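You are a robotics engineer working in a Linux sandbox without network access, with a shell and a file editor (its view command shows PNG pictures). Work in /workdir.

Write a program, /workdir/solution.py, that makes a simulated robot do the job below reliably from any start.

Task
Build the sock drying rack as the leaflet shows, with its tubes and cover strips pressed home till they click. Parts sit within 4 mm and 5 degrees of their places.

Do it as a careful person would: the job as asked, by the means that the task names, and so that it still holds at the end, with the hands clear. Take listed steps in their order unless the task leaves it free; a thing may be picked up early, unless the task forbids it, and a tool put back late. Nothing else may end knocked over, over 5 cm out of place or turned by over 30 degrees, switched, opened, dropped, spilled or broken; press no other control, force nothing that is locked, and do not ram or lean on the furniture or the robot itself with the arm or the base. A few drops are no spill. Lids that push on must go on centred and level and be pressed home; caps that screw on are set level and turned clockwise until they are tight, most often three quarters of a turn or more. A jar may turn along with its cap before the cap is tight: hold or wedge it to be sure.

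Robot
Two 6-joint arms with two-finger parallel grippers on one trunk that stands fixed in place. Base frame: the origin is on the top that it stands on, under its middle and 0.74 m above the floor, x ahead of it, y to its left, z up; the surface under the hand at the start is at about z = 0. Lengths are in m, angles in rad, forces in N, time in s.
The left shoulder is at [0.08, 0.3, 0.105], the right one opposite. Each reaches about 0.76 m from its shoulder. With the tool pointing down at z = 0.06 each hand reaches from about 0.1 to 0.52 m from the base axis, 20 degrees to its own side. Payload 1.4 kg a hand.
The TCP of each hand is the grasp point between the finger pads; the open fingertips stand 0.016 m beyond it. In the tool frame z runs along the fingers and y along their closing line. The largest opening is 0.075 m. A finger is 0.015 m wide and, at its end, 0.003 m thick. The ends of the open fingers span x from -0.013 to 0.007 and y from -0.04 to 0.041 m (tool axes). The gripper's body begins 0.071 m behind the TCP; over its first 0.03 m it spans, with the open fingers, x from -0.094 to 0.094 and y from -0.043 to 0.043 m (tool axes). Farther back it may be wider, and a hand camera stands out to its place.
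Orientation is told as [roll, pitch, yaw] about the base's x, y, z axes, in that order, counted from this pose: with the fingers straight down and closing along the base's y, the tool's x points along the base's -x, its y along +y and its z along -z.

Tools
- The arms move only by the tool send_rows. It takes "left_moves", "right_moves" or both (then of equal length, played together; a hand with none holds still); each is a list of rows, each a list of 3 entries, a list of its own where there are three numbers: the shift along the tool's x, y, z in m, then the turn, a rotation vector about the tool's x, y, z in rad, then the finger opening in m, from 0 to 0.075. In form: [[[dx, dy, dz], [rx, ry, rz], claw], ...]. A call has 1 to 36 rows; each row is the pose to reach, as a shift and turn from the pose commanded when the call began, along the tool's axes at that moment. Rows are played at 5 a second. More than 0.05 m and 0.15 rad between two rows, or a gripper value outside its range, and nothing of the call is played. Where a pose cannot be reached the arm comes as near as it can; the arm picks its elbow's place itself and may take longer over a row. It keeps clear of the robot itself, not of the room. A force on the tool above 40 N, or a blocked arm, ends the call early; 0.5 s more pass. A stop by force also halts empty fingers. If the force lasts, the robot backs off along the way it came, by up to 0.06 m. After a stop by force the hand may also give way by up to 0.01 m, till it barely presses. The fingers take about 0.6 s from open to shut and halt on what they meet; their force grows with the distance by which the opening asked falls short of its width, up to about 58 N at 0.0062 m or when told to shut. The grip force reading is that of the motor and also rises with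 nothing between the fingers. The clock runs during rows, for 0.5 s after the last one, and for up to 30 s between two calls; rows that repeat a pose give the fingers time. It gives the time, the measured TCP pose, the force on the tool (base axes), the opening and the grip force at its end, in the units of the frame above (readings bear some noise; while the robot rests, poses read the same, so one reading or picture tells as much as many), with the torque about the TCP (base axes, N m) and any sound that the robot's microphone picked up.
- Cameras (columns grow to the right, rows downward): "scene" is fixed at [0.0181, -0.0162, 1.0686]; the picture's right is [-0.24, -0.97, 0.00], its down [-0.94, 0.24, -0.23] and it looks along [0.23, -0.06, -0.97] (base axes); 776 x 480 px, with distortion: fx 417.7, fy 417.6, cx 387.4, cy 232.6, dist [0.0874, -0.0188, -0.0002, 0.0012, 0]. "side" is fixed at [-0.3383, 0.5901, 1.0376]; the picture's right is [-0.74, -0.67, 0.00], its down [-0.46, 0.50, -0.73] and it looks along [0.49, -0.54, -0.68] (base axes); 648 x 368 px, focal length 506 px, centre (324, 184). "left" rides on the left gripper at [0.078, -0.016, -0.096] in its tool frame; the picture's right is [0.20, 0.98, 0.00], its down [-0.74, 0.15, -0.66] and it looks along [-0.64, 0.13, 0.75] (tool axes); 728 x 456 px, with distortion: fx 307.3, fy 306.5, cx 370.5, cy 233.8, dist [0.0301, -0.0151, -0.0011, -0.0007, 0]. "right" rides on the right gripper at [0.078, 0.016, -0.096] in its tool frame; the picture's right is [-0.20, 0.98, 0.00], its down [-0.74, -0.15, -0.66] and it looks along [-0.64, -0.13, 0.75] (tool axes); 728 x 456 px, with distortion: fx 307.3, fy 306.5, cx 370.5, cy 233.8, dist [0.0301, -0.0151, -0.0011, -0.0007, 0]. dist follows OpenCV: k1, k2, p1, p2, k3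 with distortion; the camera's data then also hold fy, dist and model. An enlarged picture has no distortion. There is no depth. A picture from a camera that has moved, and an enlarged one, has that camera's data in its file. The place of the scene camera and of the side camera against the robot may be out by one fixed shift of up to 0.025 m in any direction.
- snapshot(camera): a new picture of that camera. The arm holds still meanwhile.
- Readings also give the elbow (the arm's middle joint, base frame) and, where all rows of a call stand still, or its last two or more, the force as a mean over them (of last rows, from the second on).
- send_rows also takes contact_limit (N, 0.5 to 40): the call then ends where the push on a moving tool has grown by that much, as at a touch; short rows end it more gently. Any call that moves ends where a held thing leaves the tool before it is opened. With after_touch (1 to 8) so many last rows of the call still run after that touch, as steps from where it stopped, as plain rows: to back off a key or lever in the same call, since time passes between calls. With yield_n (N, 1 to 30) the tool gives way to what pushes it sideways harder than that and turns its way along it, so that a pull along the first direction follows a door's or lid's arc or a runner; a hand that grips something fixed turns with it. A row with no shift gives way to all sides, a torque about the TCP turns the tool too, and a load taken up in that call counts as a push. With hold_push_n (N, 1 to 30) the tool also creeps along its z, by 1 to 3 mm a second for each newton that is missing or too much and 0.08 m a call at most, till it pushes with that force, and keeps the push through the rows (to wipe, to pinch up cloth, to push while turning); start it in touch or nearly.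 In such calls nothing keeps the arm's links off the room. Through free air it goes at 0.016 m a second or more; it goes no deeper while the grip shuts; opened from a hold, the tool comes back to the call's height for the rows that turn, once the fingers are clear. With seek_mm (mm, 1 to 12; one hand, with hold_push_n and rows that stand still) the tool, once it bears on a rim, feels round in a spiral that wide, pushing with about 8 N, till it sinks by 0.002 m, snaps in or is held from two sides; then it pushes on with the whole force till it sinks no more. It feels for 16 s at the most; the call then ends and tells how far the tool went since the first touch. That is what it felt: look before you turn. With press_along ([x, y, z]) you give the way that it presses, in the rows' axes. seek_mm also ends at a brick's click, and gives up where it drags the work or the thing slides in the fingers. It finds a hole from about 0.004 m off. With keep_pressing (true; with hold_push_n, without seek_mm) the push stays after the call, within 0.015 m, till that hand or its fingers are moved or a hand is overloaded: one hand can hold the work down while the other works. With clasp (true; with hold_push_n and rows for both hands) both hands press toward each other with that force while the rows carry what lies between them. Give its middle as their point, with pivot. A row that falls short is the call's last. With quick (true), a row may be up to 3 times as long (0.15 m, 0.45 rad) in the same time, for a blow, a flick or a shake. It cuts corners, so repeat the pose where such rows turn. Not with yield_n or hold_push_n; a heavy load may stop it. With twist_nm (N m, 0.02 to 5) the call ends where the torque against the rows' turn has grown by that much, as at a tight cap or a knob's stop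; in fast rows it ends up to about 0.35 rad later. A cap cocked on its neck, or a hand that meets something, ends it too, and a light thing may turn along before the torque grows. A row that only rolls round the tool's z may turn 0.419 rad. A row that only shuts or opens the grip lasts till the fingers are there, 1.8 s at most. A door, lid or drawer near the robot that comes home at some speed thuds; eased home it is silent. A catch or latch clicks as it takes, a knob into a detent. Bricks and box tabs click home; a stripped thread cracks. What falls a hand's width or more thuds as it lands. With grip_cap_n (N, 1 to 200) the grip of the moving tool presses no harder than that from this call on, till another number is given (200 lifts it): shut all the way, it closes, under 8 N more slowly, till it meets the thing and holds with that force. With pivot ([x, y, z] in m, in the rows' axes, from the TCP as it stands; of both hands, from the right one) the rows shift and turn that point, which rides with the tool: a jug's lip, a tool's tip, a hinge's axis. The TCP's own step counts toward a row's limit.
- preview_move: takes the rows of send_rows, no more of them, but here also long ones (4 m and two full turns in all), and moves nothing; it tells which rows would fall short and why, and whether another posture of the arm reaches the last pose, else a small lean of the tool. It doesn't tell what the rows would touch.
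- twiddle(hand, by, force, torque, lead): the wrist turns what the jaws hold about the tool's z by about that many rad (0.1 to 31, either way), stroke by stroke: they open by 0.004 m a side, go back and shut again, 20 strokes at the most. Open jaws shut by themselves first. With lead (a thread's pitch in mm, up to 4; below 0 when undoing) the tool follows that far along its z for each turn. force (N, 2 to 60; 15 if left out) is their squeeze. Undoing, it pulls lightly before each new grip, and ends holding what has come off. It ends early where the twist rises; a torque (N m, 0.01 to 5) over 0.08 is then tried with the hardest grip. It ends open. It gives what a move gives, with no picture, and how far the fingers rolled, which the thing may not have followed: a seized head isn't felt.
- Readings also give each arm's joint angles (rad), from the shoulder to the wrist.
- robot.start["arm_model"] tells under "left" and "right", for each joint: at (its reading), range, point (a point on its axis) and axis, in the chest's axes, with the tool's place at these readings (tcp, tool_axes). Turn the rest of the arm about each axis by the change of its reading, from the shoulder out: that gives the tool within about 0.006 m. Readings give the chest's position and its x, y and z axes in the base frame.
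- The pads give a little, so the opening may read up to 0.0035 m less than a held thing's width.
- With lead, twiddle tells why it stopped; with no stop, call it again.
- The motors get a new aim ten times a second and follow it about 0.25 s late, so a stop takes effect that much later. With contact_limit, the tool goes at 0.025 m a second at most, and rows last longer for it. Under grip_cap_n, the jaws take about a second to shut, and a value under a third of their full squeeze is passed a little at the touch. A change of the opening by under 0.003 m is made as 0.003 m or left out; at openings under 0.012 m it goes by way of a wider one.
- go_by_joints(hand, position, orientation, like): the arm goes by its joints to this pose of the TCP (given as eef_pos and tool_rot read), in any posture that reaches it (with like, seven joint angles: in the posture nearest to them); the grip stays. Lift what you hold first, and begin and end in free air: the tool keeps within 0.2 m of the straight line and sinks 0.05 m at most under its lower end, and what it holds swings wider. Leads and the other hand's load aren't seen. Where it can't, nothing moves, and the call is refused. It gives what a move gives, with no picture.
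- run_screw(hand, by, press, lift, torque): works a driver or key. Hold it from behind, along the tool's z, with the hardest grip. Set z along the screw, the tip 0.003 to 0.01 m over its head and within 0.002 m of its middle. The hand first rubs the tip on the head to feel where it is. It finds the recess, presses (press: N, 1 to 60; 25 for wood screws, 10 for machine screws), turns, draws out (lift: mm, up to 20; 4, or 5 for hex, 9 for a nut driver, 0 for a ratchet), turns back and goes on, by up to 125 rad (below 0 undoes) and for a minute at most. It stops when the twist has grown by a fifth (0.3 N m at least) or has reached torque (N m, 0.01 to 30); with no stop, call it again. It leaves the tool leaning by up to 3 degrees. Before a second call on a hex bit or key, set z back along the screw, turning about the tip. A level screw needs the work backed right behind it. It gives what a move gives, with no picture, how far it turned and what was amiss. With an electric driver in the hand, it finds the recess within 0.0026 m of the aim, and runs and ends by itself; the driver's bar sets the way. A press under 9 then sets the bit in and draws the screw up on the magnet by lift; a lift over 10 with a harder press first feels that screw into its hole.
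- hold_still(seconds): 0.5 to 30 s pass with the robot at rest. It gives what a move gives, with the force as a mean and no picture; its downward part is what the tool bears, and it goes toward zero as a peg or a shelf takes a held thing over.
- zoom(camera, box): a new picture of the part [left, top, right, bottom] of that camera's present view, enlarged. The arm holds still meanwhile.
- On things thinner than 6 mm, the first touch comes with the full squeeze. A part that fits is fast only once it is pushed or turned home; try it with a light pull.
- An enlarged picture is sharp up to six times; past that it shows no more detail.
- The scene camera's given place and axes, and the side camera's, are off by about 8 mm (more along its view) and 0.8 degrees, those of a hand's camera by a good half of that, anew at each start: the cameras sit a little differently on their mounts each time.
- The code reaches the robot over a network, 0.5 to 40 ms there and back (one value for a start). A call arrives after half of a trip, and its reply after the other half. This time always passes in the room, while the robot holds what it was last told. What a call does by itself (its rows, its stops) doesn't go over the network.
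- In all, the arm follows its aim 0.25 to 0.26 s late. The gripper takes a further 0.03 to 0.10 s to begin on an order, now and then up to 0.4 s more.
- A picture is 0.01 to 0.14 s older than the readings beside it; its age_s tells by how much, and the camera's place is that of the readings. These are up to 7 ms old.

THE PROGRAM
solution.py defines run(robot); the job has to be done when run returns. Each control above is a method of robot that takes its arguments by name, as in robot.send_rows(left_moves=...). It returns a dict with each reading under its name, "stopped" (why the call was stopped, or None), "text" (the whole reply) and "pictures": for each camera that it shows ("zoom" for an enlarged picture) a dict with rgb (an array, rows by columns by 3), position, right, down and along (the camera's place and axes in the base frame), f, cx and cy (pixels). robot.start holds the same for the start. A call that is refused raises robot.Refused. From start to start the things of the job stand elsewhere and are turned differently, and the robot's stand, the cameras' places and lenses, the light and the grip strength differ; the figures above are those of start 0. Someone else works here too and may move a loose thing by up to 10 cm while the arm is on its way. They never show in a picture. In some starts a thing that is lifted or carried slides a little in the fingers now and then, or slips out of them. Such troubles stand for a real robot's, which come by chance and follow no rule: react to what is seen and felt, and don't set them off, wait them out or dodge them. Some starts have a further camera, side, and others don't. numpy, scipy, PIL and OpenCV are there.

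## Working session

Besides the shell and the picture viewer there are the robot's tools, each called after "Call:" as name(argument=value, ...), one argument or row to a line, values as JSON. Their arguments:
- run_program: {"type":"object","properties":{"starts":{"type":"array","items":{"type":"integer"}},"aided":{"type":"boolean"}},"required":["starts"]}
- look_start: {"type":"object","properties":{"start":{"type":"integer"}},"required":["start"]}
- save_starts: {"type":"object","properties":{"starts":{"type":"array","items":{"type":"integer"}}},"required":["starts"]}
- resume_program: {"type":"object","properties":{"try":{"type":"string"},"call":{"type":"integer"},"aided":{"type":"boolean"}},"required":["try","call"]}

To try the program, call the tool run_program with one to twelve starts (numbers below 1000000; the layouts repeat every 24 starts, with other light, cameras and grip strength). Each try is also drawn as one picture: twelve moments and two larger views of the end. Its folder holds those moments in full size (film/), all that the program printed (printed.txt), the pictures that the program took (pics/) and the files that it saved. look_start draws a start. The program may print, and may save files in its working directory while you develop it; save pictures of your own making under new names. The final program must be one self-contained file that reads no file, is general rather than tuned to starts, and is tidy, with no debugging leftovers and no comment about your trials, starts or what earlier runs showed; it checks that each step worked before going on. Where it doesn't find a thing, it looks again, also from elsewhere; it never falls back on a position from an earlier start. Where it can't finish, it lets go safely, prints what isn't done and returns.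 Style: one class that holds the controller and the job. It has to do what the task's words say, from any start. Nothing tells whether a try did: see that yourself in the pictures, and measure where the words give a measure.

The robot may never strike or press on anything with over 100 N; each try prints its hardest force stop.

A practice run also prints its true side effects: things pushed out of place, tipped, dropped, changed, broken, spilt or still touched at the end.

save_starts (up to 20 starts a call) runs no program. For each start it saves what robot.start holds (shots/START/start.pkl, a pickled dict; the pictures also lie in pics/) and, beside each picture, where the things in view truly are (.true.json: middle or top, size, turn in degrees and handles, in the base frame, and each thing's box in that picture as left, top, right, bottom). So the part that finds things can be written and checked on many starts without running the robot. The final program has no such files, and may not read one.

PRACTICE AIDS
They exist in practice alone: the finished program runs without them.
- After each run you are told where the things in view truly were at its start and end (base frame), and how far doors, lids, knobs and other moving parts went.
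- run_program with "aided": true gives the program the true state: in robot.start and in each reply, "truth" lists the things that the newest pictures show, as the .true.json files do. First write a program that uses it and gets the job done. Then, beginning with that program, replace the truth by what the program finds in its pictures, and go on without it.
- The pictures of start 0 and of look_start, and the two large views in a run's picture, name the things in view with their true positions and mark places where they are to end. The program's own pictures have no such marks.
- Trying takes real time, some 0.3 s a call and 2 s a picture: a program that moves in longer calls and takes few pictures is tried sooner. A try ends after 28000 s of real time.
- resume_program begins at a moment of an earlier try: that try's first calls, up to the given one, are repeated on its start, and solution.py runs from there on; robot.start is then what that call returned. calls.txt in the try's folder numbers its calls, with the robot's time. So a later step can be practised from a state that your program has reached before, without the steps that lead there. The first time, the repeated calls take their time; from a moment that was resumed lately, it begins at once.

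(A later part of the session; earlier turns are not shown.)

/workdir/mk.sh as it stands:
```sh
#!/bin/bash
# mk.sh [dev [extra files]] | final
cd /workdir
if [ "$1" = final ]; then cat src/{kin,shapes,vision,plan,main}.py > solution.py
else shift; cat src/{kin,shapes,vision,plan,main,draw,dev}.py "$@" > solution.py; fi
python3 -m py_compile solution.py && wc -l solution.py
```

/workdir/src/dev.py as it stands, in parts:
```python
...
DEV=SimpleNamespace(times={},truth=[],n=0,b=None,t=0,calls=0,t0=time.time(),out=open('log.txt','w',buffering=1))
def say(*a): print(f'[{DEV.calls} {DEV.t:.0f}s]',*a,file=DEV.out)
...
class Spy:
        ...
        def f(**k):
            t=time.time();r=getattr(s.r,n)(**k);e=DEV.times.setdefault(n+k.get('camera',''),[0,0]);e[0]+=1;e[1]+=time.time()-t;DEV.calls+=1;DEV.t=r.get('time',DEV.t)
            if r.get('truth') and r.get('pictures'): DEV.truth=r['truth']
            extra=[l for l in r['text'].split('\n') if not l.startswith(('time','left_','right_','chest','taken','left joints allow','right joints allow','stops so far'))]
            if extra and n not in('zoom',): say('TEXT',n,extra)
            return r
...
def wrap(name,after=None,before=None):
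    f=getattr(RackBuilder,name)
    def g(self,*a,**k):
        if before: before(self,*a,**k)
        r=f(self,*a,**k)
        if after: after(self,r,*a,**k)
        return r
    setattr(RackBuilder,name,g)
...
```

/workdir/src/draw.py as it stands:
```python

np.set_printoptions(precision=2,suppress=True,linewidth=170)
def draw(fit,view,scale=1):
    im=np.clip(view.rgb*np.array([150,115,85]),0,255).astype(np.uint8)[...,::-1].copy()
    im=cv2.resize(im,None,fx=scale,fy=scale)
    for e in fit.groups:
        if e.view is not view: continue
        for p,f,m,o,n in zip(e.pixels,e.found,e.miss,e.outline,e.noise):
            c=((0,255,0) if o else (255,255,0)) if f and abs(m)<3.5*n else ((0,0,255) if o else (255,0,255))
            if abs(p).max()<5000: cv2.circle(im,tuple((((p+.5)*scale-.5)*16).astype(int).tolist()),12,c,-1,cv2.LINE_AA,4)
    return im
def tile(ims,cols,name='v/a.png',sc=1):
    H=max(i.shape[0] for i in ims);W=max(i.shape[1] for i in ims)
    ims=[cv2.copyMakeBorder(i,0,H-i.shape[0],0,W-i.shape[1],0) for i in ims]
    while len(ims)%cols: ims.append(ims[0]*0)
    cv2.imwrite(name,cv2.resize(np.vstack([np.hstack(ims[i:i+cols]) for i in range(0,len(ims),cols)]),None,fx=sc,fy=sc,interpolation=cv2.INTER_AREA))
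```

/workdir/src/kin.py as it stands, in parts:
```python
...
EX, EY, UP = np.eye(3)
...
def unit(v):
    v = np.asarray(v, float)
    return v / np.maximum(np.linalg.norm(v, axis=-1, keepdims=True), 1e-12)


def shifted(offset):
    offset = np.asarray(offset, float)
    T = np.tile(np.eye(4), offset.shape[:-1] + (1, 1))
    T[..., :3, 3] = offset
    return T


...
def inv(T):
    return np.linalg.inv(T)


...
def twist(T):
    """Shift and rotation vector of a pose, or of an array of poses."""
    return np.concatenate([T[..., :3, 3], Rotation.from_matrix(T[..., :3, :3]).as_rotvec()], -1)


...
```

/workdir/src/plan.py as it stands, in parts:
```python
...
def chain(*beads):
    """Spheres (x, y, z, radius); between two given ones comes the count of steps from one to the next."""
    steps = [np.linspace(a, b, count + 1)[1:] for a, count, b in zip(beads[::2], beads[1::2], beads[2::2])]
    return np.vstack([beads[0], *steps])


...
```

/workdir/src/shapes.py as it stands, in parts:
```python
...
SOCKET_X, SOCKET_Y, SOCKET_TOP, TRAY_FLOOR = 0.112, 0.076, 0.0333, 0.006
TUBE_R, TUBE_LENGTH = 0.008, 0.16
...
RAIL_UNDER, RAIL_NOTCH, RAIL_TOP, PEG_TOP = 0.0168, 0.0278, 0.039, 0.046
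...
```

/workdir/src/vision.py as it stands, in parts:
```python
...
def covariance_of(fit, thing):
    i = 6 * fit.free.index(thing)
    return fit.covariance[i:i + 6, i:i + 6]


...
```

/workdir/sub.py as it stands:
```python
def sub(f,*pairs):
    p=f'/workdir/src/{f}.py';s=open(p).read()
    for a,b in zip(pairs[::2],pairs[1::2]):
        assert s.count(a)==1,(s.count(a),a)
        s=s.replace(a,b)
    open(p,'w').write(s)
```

View /workdir/v/a.png

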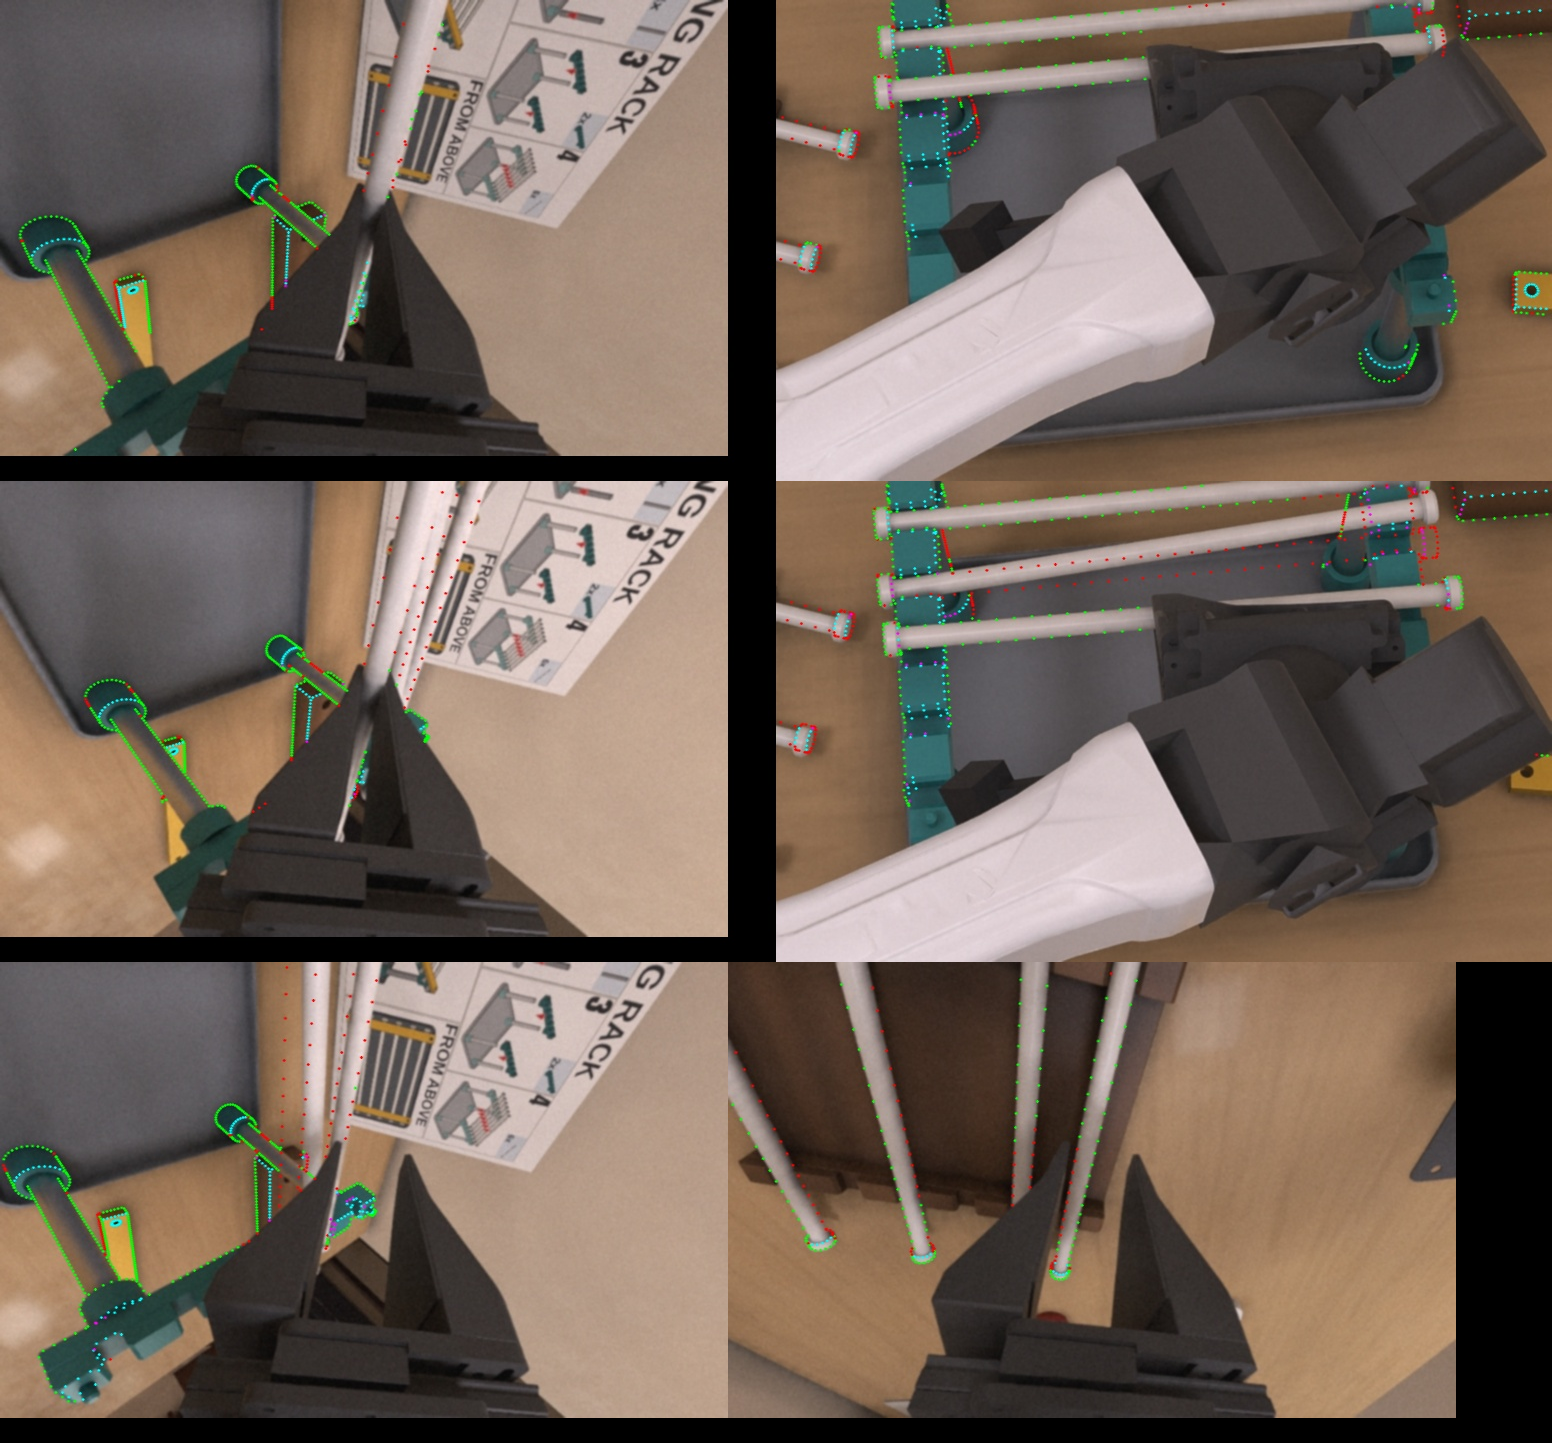

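```bash
cd /workdir && python3 - <<'EOF'
from sub import sub
sub('plan','chain((0, 0, 0.14, 0.04), 2,','chain((0, 0, 0.17, 0.04), 2,',
'''    away = T @ shifted((0, 0, -0.055)) if kind == "tube" else shifted(0.045 * UP) @ T
''','''    between_fingers = unit(UP - T[..., :3, 1] * T[..., 2:3, 1])
    away = T @ shifted((0, 0, -0.055)) if kind == "tube" else shifted(0.045 * between_fingers) @ T
''')
sub('shapes','rail_z = TRAY_FLOOR + TUBE_LENGTH - RAIL_UNDER','rail_z = TRAY_FLOOR + TUBE_LENGTH - 0.016')
sub('main','''reply["text"].count("click")''','''sum(line.count("snap") + line.count("click")
                           for line in reply["text"].splitlines() if line.startswith("heard"))''')
sub('dev',"r=getattr(s.r,n)(**k);","t=time.time();r=getattr(s.r,n)(**k);e=DEV.times.setdefault(n+k.get('camera',''),[0,0]);e[0]+=1;e[1]+=time.time()-t;",
"DEV=SimpleNamespace(","DEV=SimpleNamespace(times={},",
"round(time.process_time()))","round(time.process_time()),{k:(a,round(b)) for k,(a,b) in DEV.times.items()})",
"for t,b in list(zip(free,before))[-4:]: say('     ',t.kind,twist(inv(b)@t.local)*1000,'+-',np.sqrt(np.diag(covariance_of(F,t)))*1000)",
"if len(free)<5: say('     ',*[f'{t.kind} {twist(inv(b)@t.local)*1000}' for t,b in zip(free,before)])")
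EOF
cat > exp/short.py <<'EOF'

def _stop(s,r,a):
    if a.hand=='right': raise SystemError
wrap('calibrate',_stop)
_r2=run
def run(robot):
    traceback.format_exc=lambda f=traceback.format_exc:'' if 'SystemError' in f() else f()
    _r2(robot)
EOF
./mk.sh dev exp/short.py
```

```text
1319 solution.py
```

Call:
run_program(
  starts=[0,11,14,21],
  aided=true,
)

```text
start 0: the program ran to its end; ended at 40 s after 29 calls; force stops 0; side effects: none; picture: runs/011_start0/film.png
truly, at the start (base frame, m): rack base middle [0.306, -0.188, 0.017], turned -178.0 degrees; notched rail middle [0.338, -0.447, 0.024], turned -7.0 degrees; notched rail middle [0.4, -0.47, 0.024], turned 0.0 degrees; drying rod middle [0.132, 0.109, 0.023], turned -103.0 degrees; drying rod middle [0.165, 0.101, 0.023], turned -103.0 degrees; drying rod middle [0.198, 0.094, 0.023], turned -103.0 degrees; drying rod middle [0.231, 0.086, 0.023], turned -103.0 degrees; drying rod middle [0.264, 0.079, 0.023], turned -103.0 degrees; drying rod middle [0.298, 0.071, 0.023], turned -103.0 degrees; upright tube middle [0.476, -0.413, 0.085], turned -95.0 degrees; upright tube middle [0.471, -0.473, 0.085], turned -95.0 degrees; upright tube middle [0.466, -0.533, 0.085], turned -95.0 degrees; upright tube middle [0.461, -0.593, 0.085], turned -95.0 degrees; cover strip middle [0.118, -0.434, 0.005], turned -92.0 degrees; cover strip middle [0.271, -0.458, 0.005], turned 5.0 degrees; small hanger middle [0.447, 0.525, 0.005], turned -90.0 degrees
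truly, at the end (base frame, m): rack base middle [0.306, -0.188, 0.017], turned -178.0 degrees; notched rail middle [0.338, -0.447, 0.024], turned -7.0 degrees; notched rail middle [0.4, -0.47, 0.024], turned 0.0 degrees; drying rod middle [0.132, 0.109, 0.023], turned -103.0 degrees; drying rod middle [0.165, 0.101, 0.023], turned -103.0 degrees; drying rod middle [0.198, 0.094, 0.023], turned -103.0 degrees; drying rod middle [0.231, 0.086, 0.023], turned -103.0 degrees; drying rod middle [0.264, 0.079, 0.023], turned -103.0 degrees; drying rod middle [0.298, 0.071, 0.023], turned -103.0 degrees; upright tube middle [0.476, -0.413, 0.085], turned -95.0 degrees; upright tube middle [0.471, -0.473, 0.085], turned -95.0 degrees; upright tube middle [0.466, -0.533, 0.085], turned -95.0 degrees; upright tube middle [0.461, -0.593, 0.085], turned -95.0 degrees; cover strip middle [0.118, -0.434, 0.005], turned -92.0 degrees; cover strip middle [0.271, -0.458, 0.005], turned 5.0 degrees; rod rest middle [0.215, 0.09, 0.013], turned -103.0 degrees
Traceback (most recent call last):
  File "solution.py", line 1309, in run
    try: _run(Spy(robot))
         ~~~~^^^^^^^^^^^^
  File "solution.py", line 1239, in run
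    RackBuilder(robot).build()
    ~~~~~~~~~~~~~~~~~~~~~~~~^^
  File "solution.py", line 1226, in build
    self.survey()
    ~~~~~~~~~~~^^
  File "solution.py", line 1293, in g
    r=f(self,*a,**k)
  File "solution.py", line 1092, in survey
    raise RuntimeError("not found: " + ", ".join(missing))
RuntimeError: not found: holder

real 42 cpu 10 {'send_rows': (8, 17), 'snapshotscene': (3, 2), 'zoomscene': (18, 13)}

start 11: the program ran to its end; ended at 77 s after 35 calls; force stops 0; side effects: none; picture: runs/011_start11/film.png
truly, at the start (base frame, m): rack base middle [0.278, -0.225, 0.017], turned 177.0 degrees; notched rail middle [0.405, -0.771, 0.024], turned 115.0 degrees; notched rail middle [0.303, -0.578, 0.024], turned -4.0 degrees; drying rod middle [0.209, 0.059, 0.023], turned -79.0 degrees; drying rod middle [0.243, 0.065, 0.023], turned -79.0 degrees; drying rod middle [0.276, 0.072, 0.023], turned -79.0 degrees; drying rod middle [0.309, 0.078, 0.023], turned -79.0 degrees; drying rod middle [0.343, 0.085, 0.023], turned -79.0 degrees; drying rod middle [0.376, 0.092, 0.023], turned -79.0 degrees; upright tube middle [0.476, -0.481, 0.085], turned -98.0 degrees; upright tube middle [0.468, -0.54, 0.085], turned -98.0 degrees; upright tube middle [0.46, -0.6, 0.085], turned -98.0 degrees; upright tube middle [0.453, -0.659, 0.085], turned -98.0 degrees; cover strip middle [0.204, -0.575, 0.005], turned 2.0 degrees; cover strip middle [0.099, -0.535, 0.005], turned -146.0 degrees; small hanger middle [0.447, 0.425, 0.005], turned -90.0 degrees
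truly, at the end (base frame, m): rack base middle [0.278, -0.225, 0.017], turned 177.0 degrees; notched rail middle [0.405, -0.771, 0.024], turned 115.0 degrees; notched rail middle [0.303, -0.578, 0.024], turned -4.0 degrees; drying rod middle [0.209, 0.059, 0.023], turned -79.0 degrees; drying rod middle [0.243, 0.065, 0.023], turned -79.0 degrees; drying rod middle [0.276, 0.072, 0.023], turned -79.0 degrees; drying rod middle [0.309, 0.078, 0.023], turned -79.0 degrees; drying rod middle [0.343, 0.085, 0.023], turned -79.0 degrees; drying rod middle [0.376, 0.092, 0.023], turned -79.0 degrees; upright tube middle [0.476, -0.481, 0.085], turned -98.0 degrees; upright tube middle [0.468, -0.54, 0.085], turned -98.0 degrees; upright tube middle [0.46, -0.6, 0.085], turned -98.0 degrees; upright tube middle [0.453, -0.659, 0.085], turned -98.0 degrees; cover strip middle [0.204, -0.575, 0.005], turned 2.0 degrees; cover strip middle [0.099, -0.535, 0.005], turned -146.0 degrees

real 64 cpu 10 {'send_rows': (16, 38), 'snapshotscene': (3, 2), 'zoomscene': (11, 9), 'snapshotleft': (5, 4)}

start 14: the program ran to its end; ended at 76 s after 32 calls; force stops 0; side effects: none; picture: runs/011_start14/film.png
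truly, at the start (base frame, m): rack base middle [0.291, -0.327, 0.017], turned 178.0 degrees; notched rail middle [0.07, -0.579, 0.024], turned 172.0 degrees; notched rail middle [0.344, -0.742, 0.024], turned 170.0 degrees; drying rod middle [0.235, -0.001, 0.023], turned -107.0 degrees; drying rod middle [0.268, -0.011, 0.023], turned -107.0 degrees; drying rod middle [0.3, -0.021, 0.023], turned -107.0 degrees; drying rod middle [0.333, -0.031, 0.023], turned -107.0 degrees; drying rod middle [0.365, -0.041, 0.023], turned -107.0 degrees; drying rod middle [0.398, -0.051, 0.023], turned -107.0 degrees; upright tube middle [0.481, -0.543, 0.085], turned -102.0 degrees; upright tube middle [0.468, -0.602, 0.085], turned -102.0 degrees; upright tube middle [0.455, -0.66, 0.085], turned -102.0 degrees; upright tube middle [0.442, -0.719, 0.085], turned -102.0 degrees; cover strip middle [0.187, -0.67, 0.005], turned -13.0 degrees; cover strip middle [0.26, -0.622, 0.005], turned 4.0 degrees; small hanger middle [0.447, 0.325, 0.005], turned -90.0 degrees
truly, at the end (base frame, m): rack base middle [0.291, -0.327, 0.017], turned 178.0 degrees; notched rail middle [0.07, -0.579, 0.024], turned 172.0 degrees; notched rail middle [0.344, -0.742, 0.024], turned 170.0 degrees; drying rod middle [0.235, -0.001, 0.023], turned -107.0 degrees; drying rod middle [0.268, -0.011, 0.023], turned -107.0 degrees; drying rod middle [0.3, -0.021, 0.023], turned -107.0 degrees; drying rod middle [0.333, -0.031, 0.023], turned -107.0 degrees; drying rod middle [0.365, -0.041, 0.023], turned -107.0 degrees; drying rod middle [0.398, -0.051, 0.023], turned -107.0 degrees; upright tube middle [0.481, -0.543, 0.085], turned -102.0 degrees; upright tube middle [0.468, -0.602, 0.085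], turned -102.0 degrees; upright tube middle [0.455, -0.66, 0.085], turned -102.0 degrees; upright tube middle [0.442, -0.719, 0.085], turned -102.0 degrees; cover strip middle [0.187, -0.67, 0.005], turned -13.0 degrees; cover strip middle [0.26, -0.622, 0.005], turned 4.0 degrees

real 61 cpu 9 {'send_rows': (16, 38), 'snapshotscene': (1, 1), 'zoomscene': (7, 6), 'snapshotleft': (5, 3), 'snapshotright': (3, 2)}

start 21: the program ran to its end; ended at 39 s after 29 calls; force stops 0; side effects: none; picture: runs/011_start21/film.png
truly, at the start (base frame, m): rack base middle [0.353, 0.172, 0.017], turned 2.0 degrees; notched rail middle [0.565, -0.106, 0.024], turned -11.0 degrees; notched rail middle [0.325, -0.118, 0.024], turned -1.0 degrees; drying rod middle [0.241, 0.59, 0.023], turned -115.0 degrees; drying rod middle [0.272, 0.575, 0.023], turned -115.0 degrees; drying rod middle [0.303, 0.561, 0.023], turned -115.0 degrees; drying rod middle [0.333, 0.547, 0.023], turned -115.0 degrees; drying rod middle [0.364, 0.532, 0.023], turned -115.0 degrees; drying rod middle [0.395, 0.518, 0.023], turned -115.0 degrees; upright tube middle [0.412, -0.006, 0.085], turned -90.0 degrees; upright tube middle [0.412, -0.066, 0.085], turned -90.0 degrees; upright tube middle [0.412, -0.126, 0.085], turned -90.0 degrees; upright tube middle [0.413, -0.186, 0.085], turned -90.0 degrees; cover strip middle [0.088, 0.002, 0.005], turned 179.0 degrees; cover strip middle [0.27, -0.109, 0.005], turned 2.0 degrees; tube holder middle [0.412, -0.096, 0.016], turned -90.0 degrees
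truly, at the end (base frame, m): rack base middle [0.353, 0.172, 0.017], turned 2.0 degrees; notched rail middle [0.565, -0.106, 0.024], turned -11.0 degrees; notched rail middle [0.325, -0.118, 0.024], turned -1.0 degrees; drying rod middle [0.241, 0.59, 0.023], turned -115.0 degrees; drying rod middle [0.272, 0.575, 0.023], turned -115.0 degrees; drying rod middle [0.303, 0.561, 0.023], turned -115.0 degrees; drying rod middle [0.333, 0.547, 0.023], turned -115.0 degrees; drying rod middle [0.364, 0.532, 0.023], turned -115.0 degrees; drying rod middle [0.395, 0.518, 0.023], turned -115.0 degrees; upright tube middle [0.412, -0.006, 0.085], turned -90.0 degrees; upright tube middle [0.412, -0.066, 0.085], turned -90.0 degrees; upright tube middle [0.412, -0.126, 0.085], turned -90.0 degrees; upright tube middle [0.413, -0.186, 0.085], turned -90.0 degrees; cover strip middle [0.088, 0.002, 0.005], turned 179.0 degrees; cover strip middle [0.27, -0.109, 0.005], turned 2.0 degrees; tube holder middle [0.412, -0.096, 0.016], turned -90.0 degrees
Traceback (most recent call last):
  File "solution.py", line 1309, in run
    try: _run(Spy(robot))
         ~~~~^^^^^^^^^^^^
  File "solution.py", line 1239, in run
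    RackBuilder(robot).build()
    ~~~~~~~~~~~~~~~~~~~~~~~~^^
  File "solution.py", line 1226, in build
    self.survey()
    ~~~~~~~~~~~^^
  File "solution.py", line 1293, in g
    r=f(self,*a,**k)
  File "solution.py", line 1092, in survey
    raise RuntimeError("not found: " + ", ".join(missing))
RuntimeError: not found: holder

real 43 cpu 9 {'send_rows': (8, 17), 'snapshotscene': (3, 2), 'zoomscene': (18, 14)}
```

```bash
cd /workdir; for d in runs/011*; do echo $d; grep -v "rod true\|tube true" $d/log.txt | cut -c1-150 | tr -s ' ' | grep "fit\|errors\|true\|Error" | sed 's/\[[0-9]* [0-9]*s\]//' | tr '\n' ';'; echo; done
```

```text
runs/011_start0
 fit 1 scene: base 0.94/202; fit 2 scene: rail 0.97/146; fit 3 scene: rail 0.97/150; fit 4 scene: strip 0.90/113; fit 5 scene: rod 0.90/621; fit 6 scene: holder 0.22/68 tube 0.47/382; fit 7 scene: holder 0.17/87 tube 0.36/137; fit 8 scene: holder 0.11/83 tube 0.22/122; fit 9 scene: holder 0.01/95 tube 0.13/144; fit 10 scene: base 0.92/239 rail 0.97/968 rod 0.93/866 strip 0.86/314; fit 11 scene: strip 0.43/107; fit 12 scene: holder 0.18/65 tube 0.46/382; fit 13 scene: holder 0.21/75 tube 0.34/102; fit 14 scene: holder 0.05/82 tube 0.22/122; fit 15 scene: holder 0.04/85 tube 0.34/182; fit 16 scene: strip 0.90/69; fit 17 scene: holder 0.04/84 tube 0.26/129; fit 18 scene: holder 0.07/27 tube 0.07/42; fit 19 scene: holder 0.03/68 tube 0.13/205; raise RuntimeError("not found: " + ", ".join(missing));RuntimeError: not found: holder;
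runs/011_start11
 fit 1 scene: base 0.94/194; fit 2 scene: rail 0.99/147; fit 3 scene: rail 0.90/166; fit 4 scene: strip 0.30/30; fit 5 scene: strip 0.36/104; fit 6 scene: strip 0.33/30; fit 7 scene: strip 0.36/104; fit 8 scene: rod 0.98/520; fit 9 scene: holder 0.80/90 tube 0.91/380; fit 10 scene: base 0.94/252 holder 0.86/148 rail 0.98/493 rod 0.96/793 tube 0.91/542; fit 11 scene: strip 0.55/167; fit 12 scene: strip 0.64/88; base true [ 278. -225. 17.] tilt 0 est-true [-15.5 8.3 0. ]; rail true [ 303. -578. 24.] tilt 0 est-true [-19.6 7.5 -0.5]; rail true [ 405. -771. 24.] tilt 0 est-true [-22.3 6.5 -0.5]; strip true [ 99. -535. 5.] tilt 0 est-true [-19.8 9.2 -0. ]; strip true [ 204. -575. 5.] tilt 0 est-true [-19.4 -22.5 -0. ]; fit 13 left: finger 0.95/112; fit 14 left: base 0.90/193 rail 0.73/289 strip 0.60/252; fit 15 left: base 0.91/194; fit 16 left: base 0.91/226 rail 0.94/194 strip 0.81/36; fit 17 left: base 0.86/183 rail 0.71/308 strip 0.62/332; fit 18 left: base 0.92/206 holder 0.98/63 rail 0.84/268 strip 0.69/347 tube 0.94/124; errors left 5 [ -2.9 -9. -4.6 -41.6 -10.1 -50.1 0. 1. 1. 7.5 4.4 -0. -19.9 10.8 -0.6 2. -5.2 -8.9 0.1 -0.1 0.4 ; fit 19 right: finger 0.88/112; errors right 0 [0. 0. 0. 0. 0. 0. 0. 1. 1. 6. 6. 0. 0. 0. 0. 0. 0. 0. 0. 0. 0. 0. 0. 0.];
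runs/011_start14
 fit 1 scene: base 0.96/197; fit 2 scene: rail 0.97/182; fit 3 scene: rail 0.99/139; fit 4 scene: strip 0.95/164; fit 5 scene: strip 0.96/165; fit 6 scene: rod 0.90/548; fit 7 scene: holder 0.70/100 tube 0.94/380; fit 8 scene: base 0.96/232 holder 0.78/155 rail 0.97/376 rod 0.92/807 strip 0.87/671 tube 0.92/446; base true [ 291. -327. 17.] tilt 0 est-true [7. 6.7 0. ]; rail true [ 70. -579. 24.] tilt 0 est-true [ 5.2 6.5 -0.5]; rail true [ 344. -742. 24.] tilt 0 est-true [ 4.8 5.8 -0.5]; strip true [ 260. -622. 5.] tilt 0 est-true [ 5.1 5.6 -0. ]; strip true [ 187. -670. 5.] tilt 0 est-true [ 5.3 6.5 -0. ]; fit 9 left: finger 0.97/112; fit 10 left: base 0.92/179 rail 0.81/314 strip 0.96/438; fit 11 left: base 0.89/227 strip 0.91/64; fit 12 left: base 0.90/225 rail 0.97/70 strip 0.94/192; fit 13 left: base 0.87/214 rail 0.80/271 strip 0.90/497; fit 14 left: base 0.83/183 holder 0.97/73 rail 0.88/277 rod 0.76/131 strip 0.36/451 tube 0.89/411; errors left 5 [ -0.9 -9.1 5.2 15.7 2.7 -62.2 -0. 0.7 0.9 5.9 6.1 0. 14.8 10.3 -1.5 8.1 -7.8 -2.7 -0.5 -0. 0.6 ; fit 15 right: finger 0.93/112; fit 16 right: base 0.94/217 rail 0.94/88 strip 0.98/285; fit 17 right: base 0.91/194 rail 0.92/194 strip 0.96/229; fit 18 right: base 0.97/199 rail 0.93/160 strip 0.96/361; errors right 3 [ -2.7 6.9 0.1 11.5 -31.8 3.1 0. 1.7 1.1 4.3 6. 0. 9.5 6.2 0.5 -3.3 -6. -8.3 -0.1 0.1 0.2;
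runs/011_start21
 fit 1 scene: base 0.97/172; fit 2 scene: rail 0.95/141; fit 3 scene: rail 0.95/146; fit 4 scene: strip 0.67/239; fit 5 scene: strip 0.98/166; fit 6 scene: rod 0.83/589; fit 7 scene: holder 0.04/80 tube 0.39/381; fit 8 scene: holder 0.01/85 tube 0.06/273; fit 9 scene: holder 0.01/89 tube 0.36/294; fit 10 scene: base 0.98/184 rail 0.96/490 rod 0.84/708 strip 0.83/635; fit 11 scene: holder 0.05/40 tube 0.04/159; fit 12 scene: holder 0.10/102 tube 0.43/319; fit 13 scene: holder 0.03/94 tube 0.32/381; fit 14 scene: holder 0.49/79 tube 0.06/253; fit 15 scene: holder 0.01/74 tube 0.03/374; fit 16 scene: holder 0.02/42 tube 0.07/252; fit 17 scene: holder 0.49/80 tube 0.08/256; fit 18 scene: holder 0.00/59 tube 0.21/380; fit 19 scene: holder 0.03/40 tube 0.14/103; raise RuntimeError("not found: " + ", ".join(missing));RuntimeError: not found: holder;
```

```bash
cd /workdir
cat > show.py <<'EOF'
# show.py COLS SCALE run_start:fit ...
import sys,cv2,glob,numpy as np
exec(open('/workdir/src/draw.py').read())
ims=[]
for a in sys.argv[3:]:
    r,s,n=a.split(':')
    for k in n.split(','): ims.append(cv2.imread(f'/workdir/runs/{int(r):03d}_start{s}/fits/{int(k):03d}.jpg'))
tile(ims,int(sys.argv[1]),sc=float(sys.argv[2]))
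EOF
python3 show.py 3 .62 11:0:6,11 11:11:4,5,11 11:21:7,4 11:14:14 11:11:17; ls runs/011_start11/pics | head -30 | tr '\n' ' '
```

```text
000_left.json 000_left.png 000_right.json 000_right.png 000_scene.json 000_scene.png 000_side.json 000_side.png 008_scene.json 008_scene.png 009_zoom.json 009_zoom.png 010_zoom.json 010_zoom.png 011_zoom.json 011_zoom.png 012_zoom.json 012_zoom.png 013_zoom.json 013_zoom.png 014_zoom.json 014_zoom.png 015_zoom.json 015_zoom.png 016_zoom.json 016_zoom.png 017_zoom.json 017_zoom.png 022_scene.json 022_scene.png 
```

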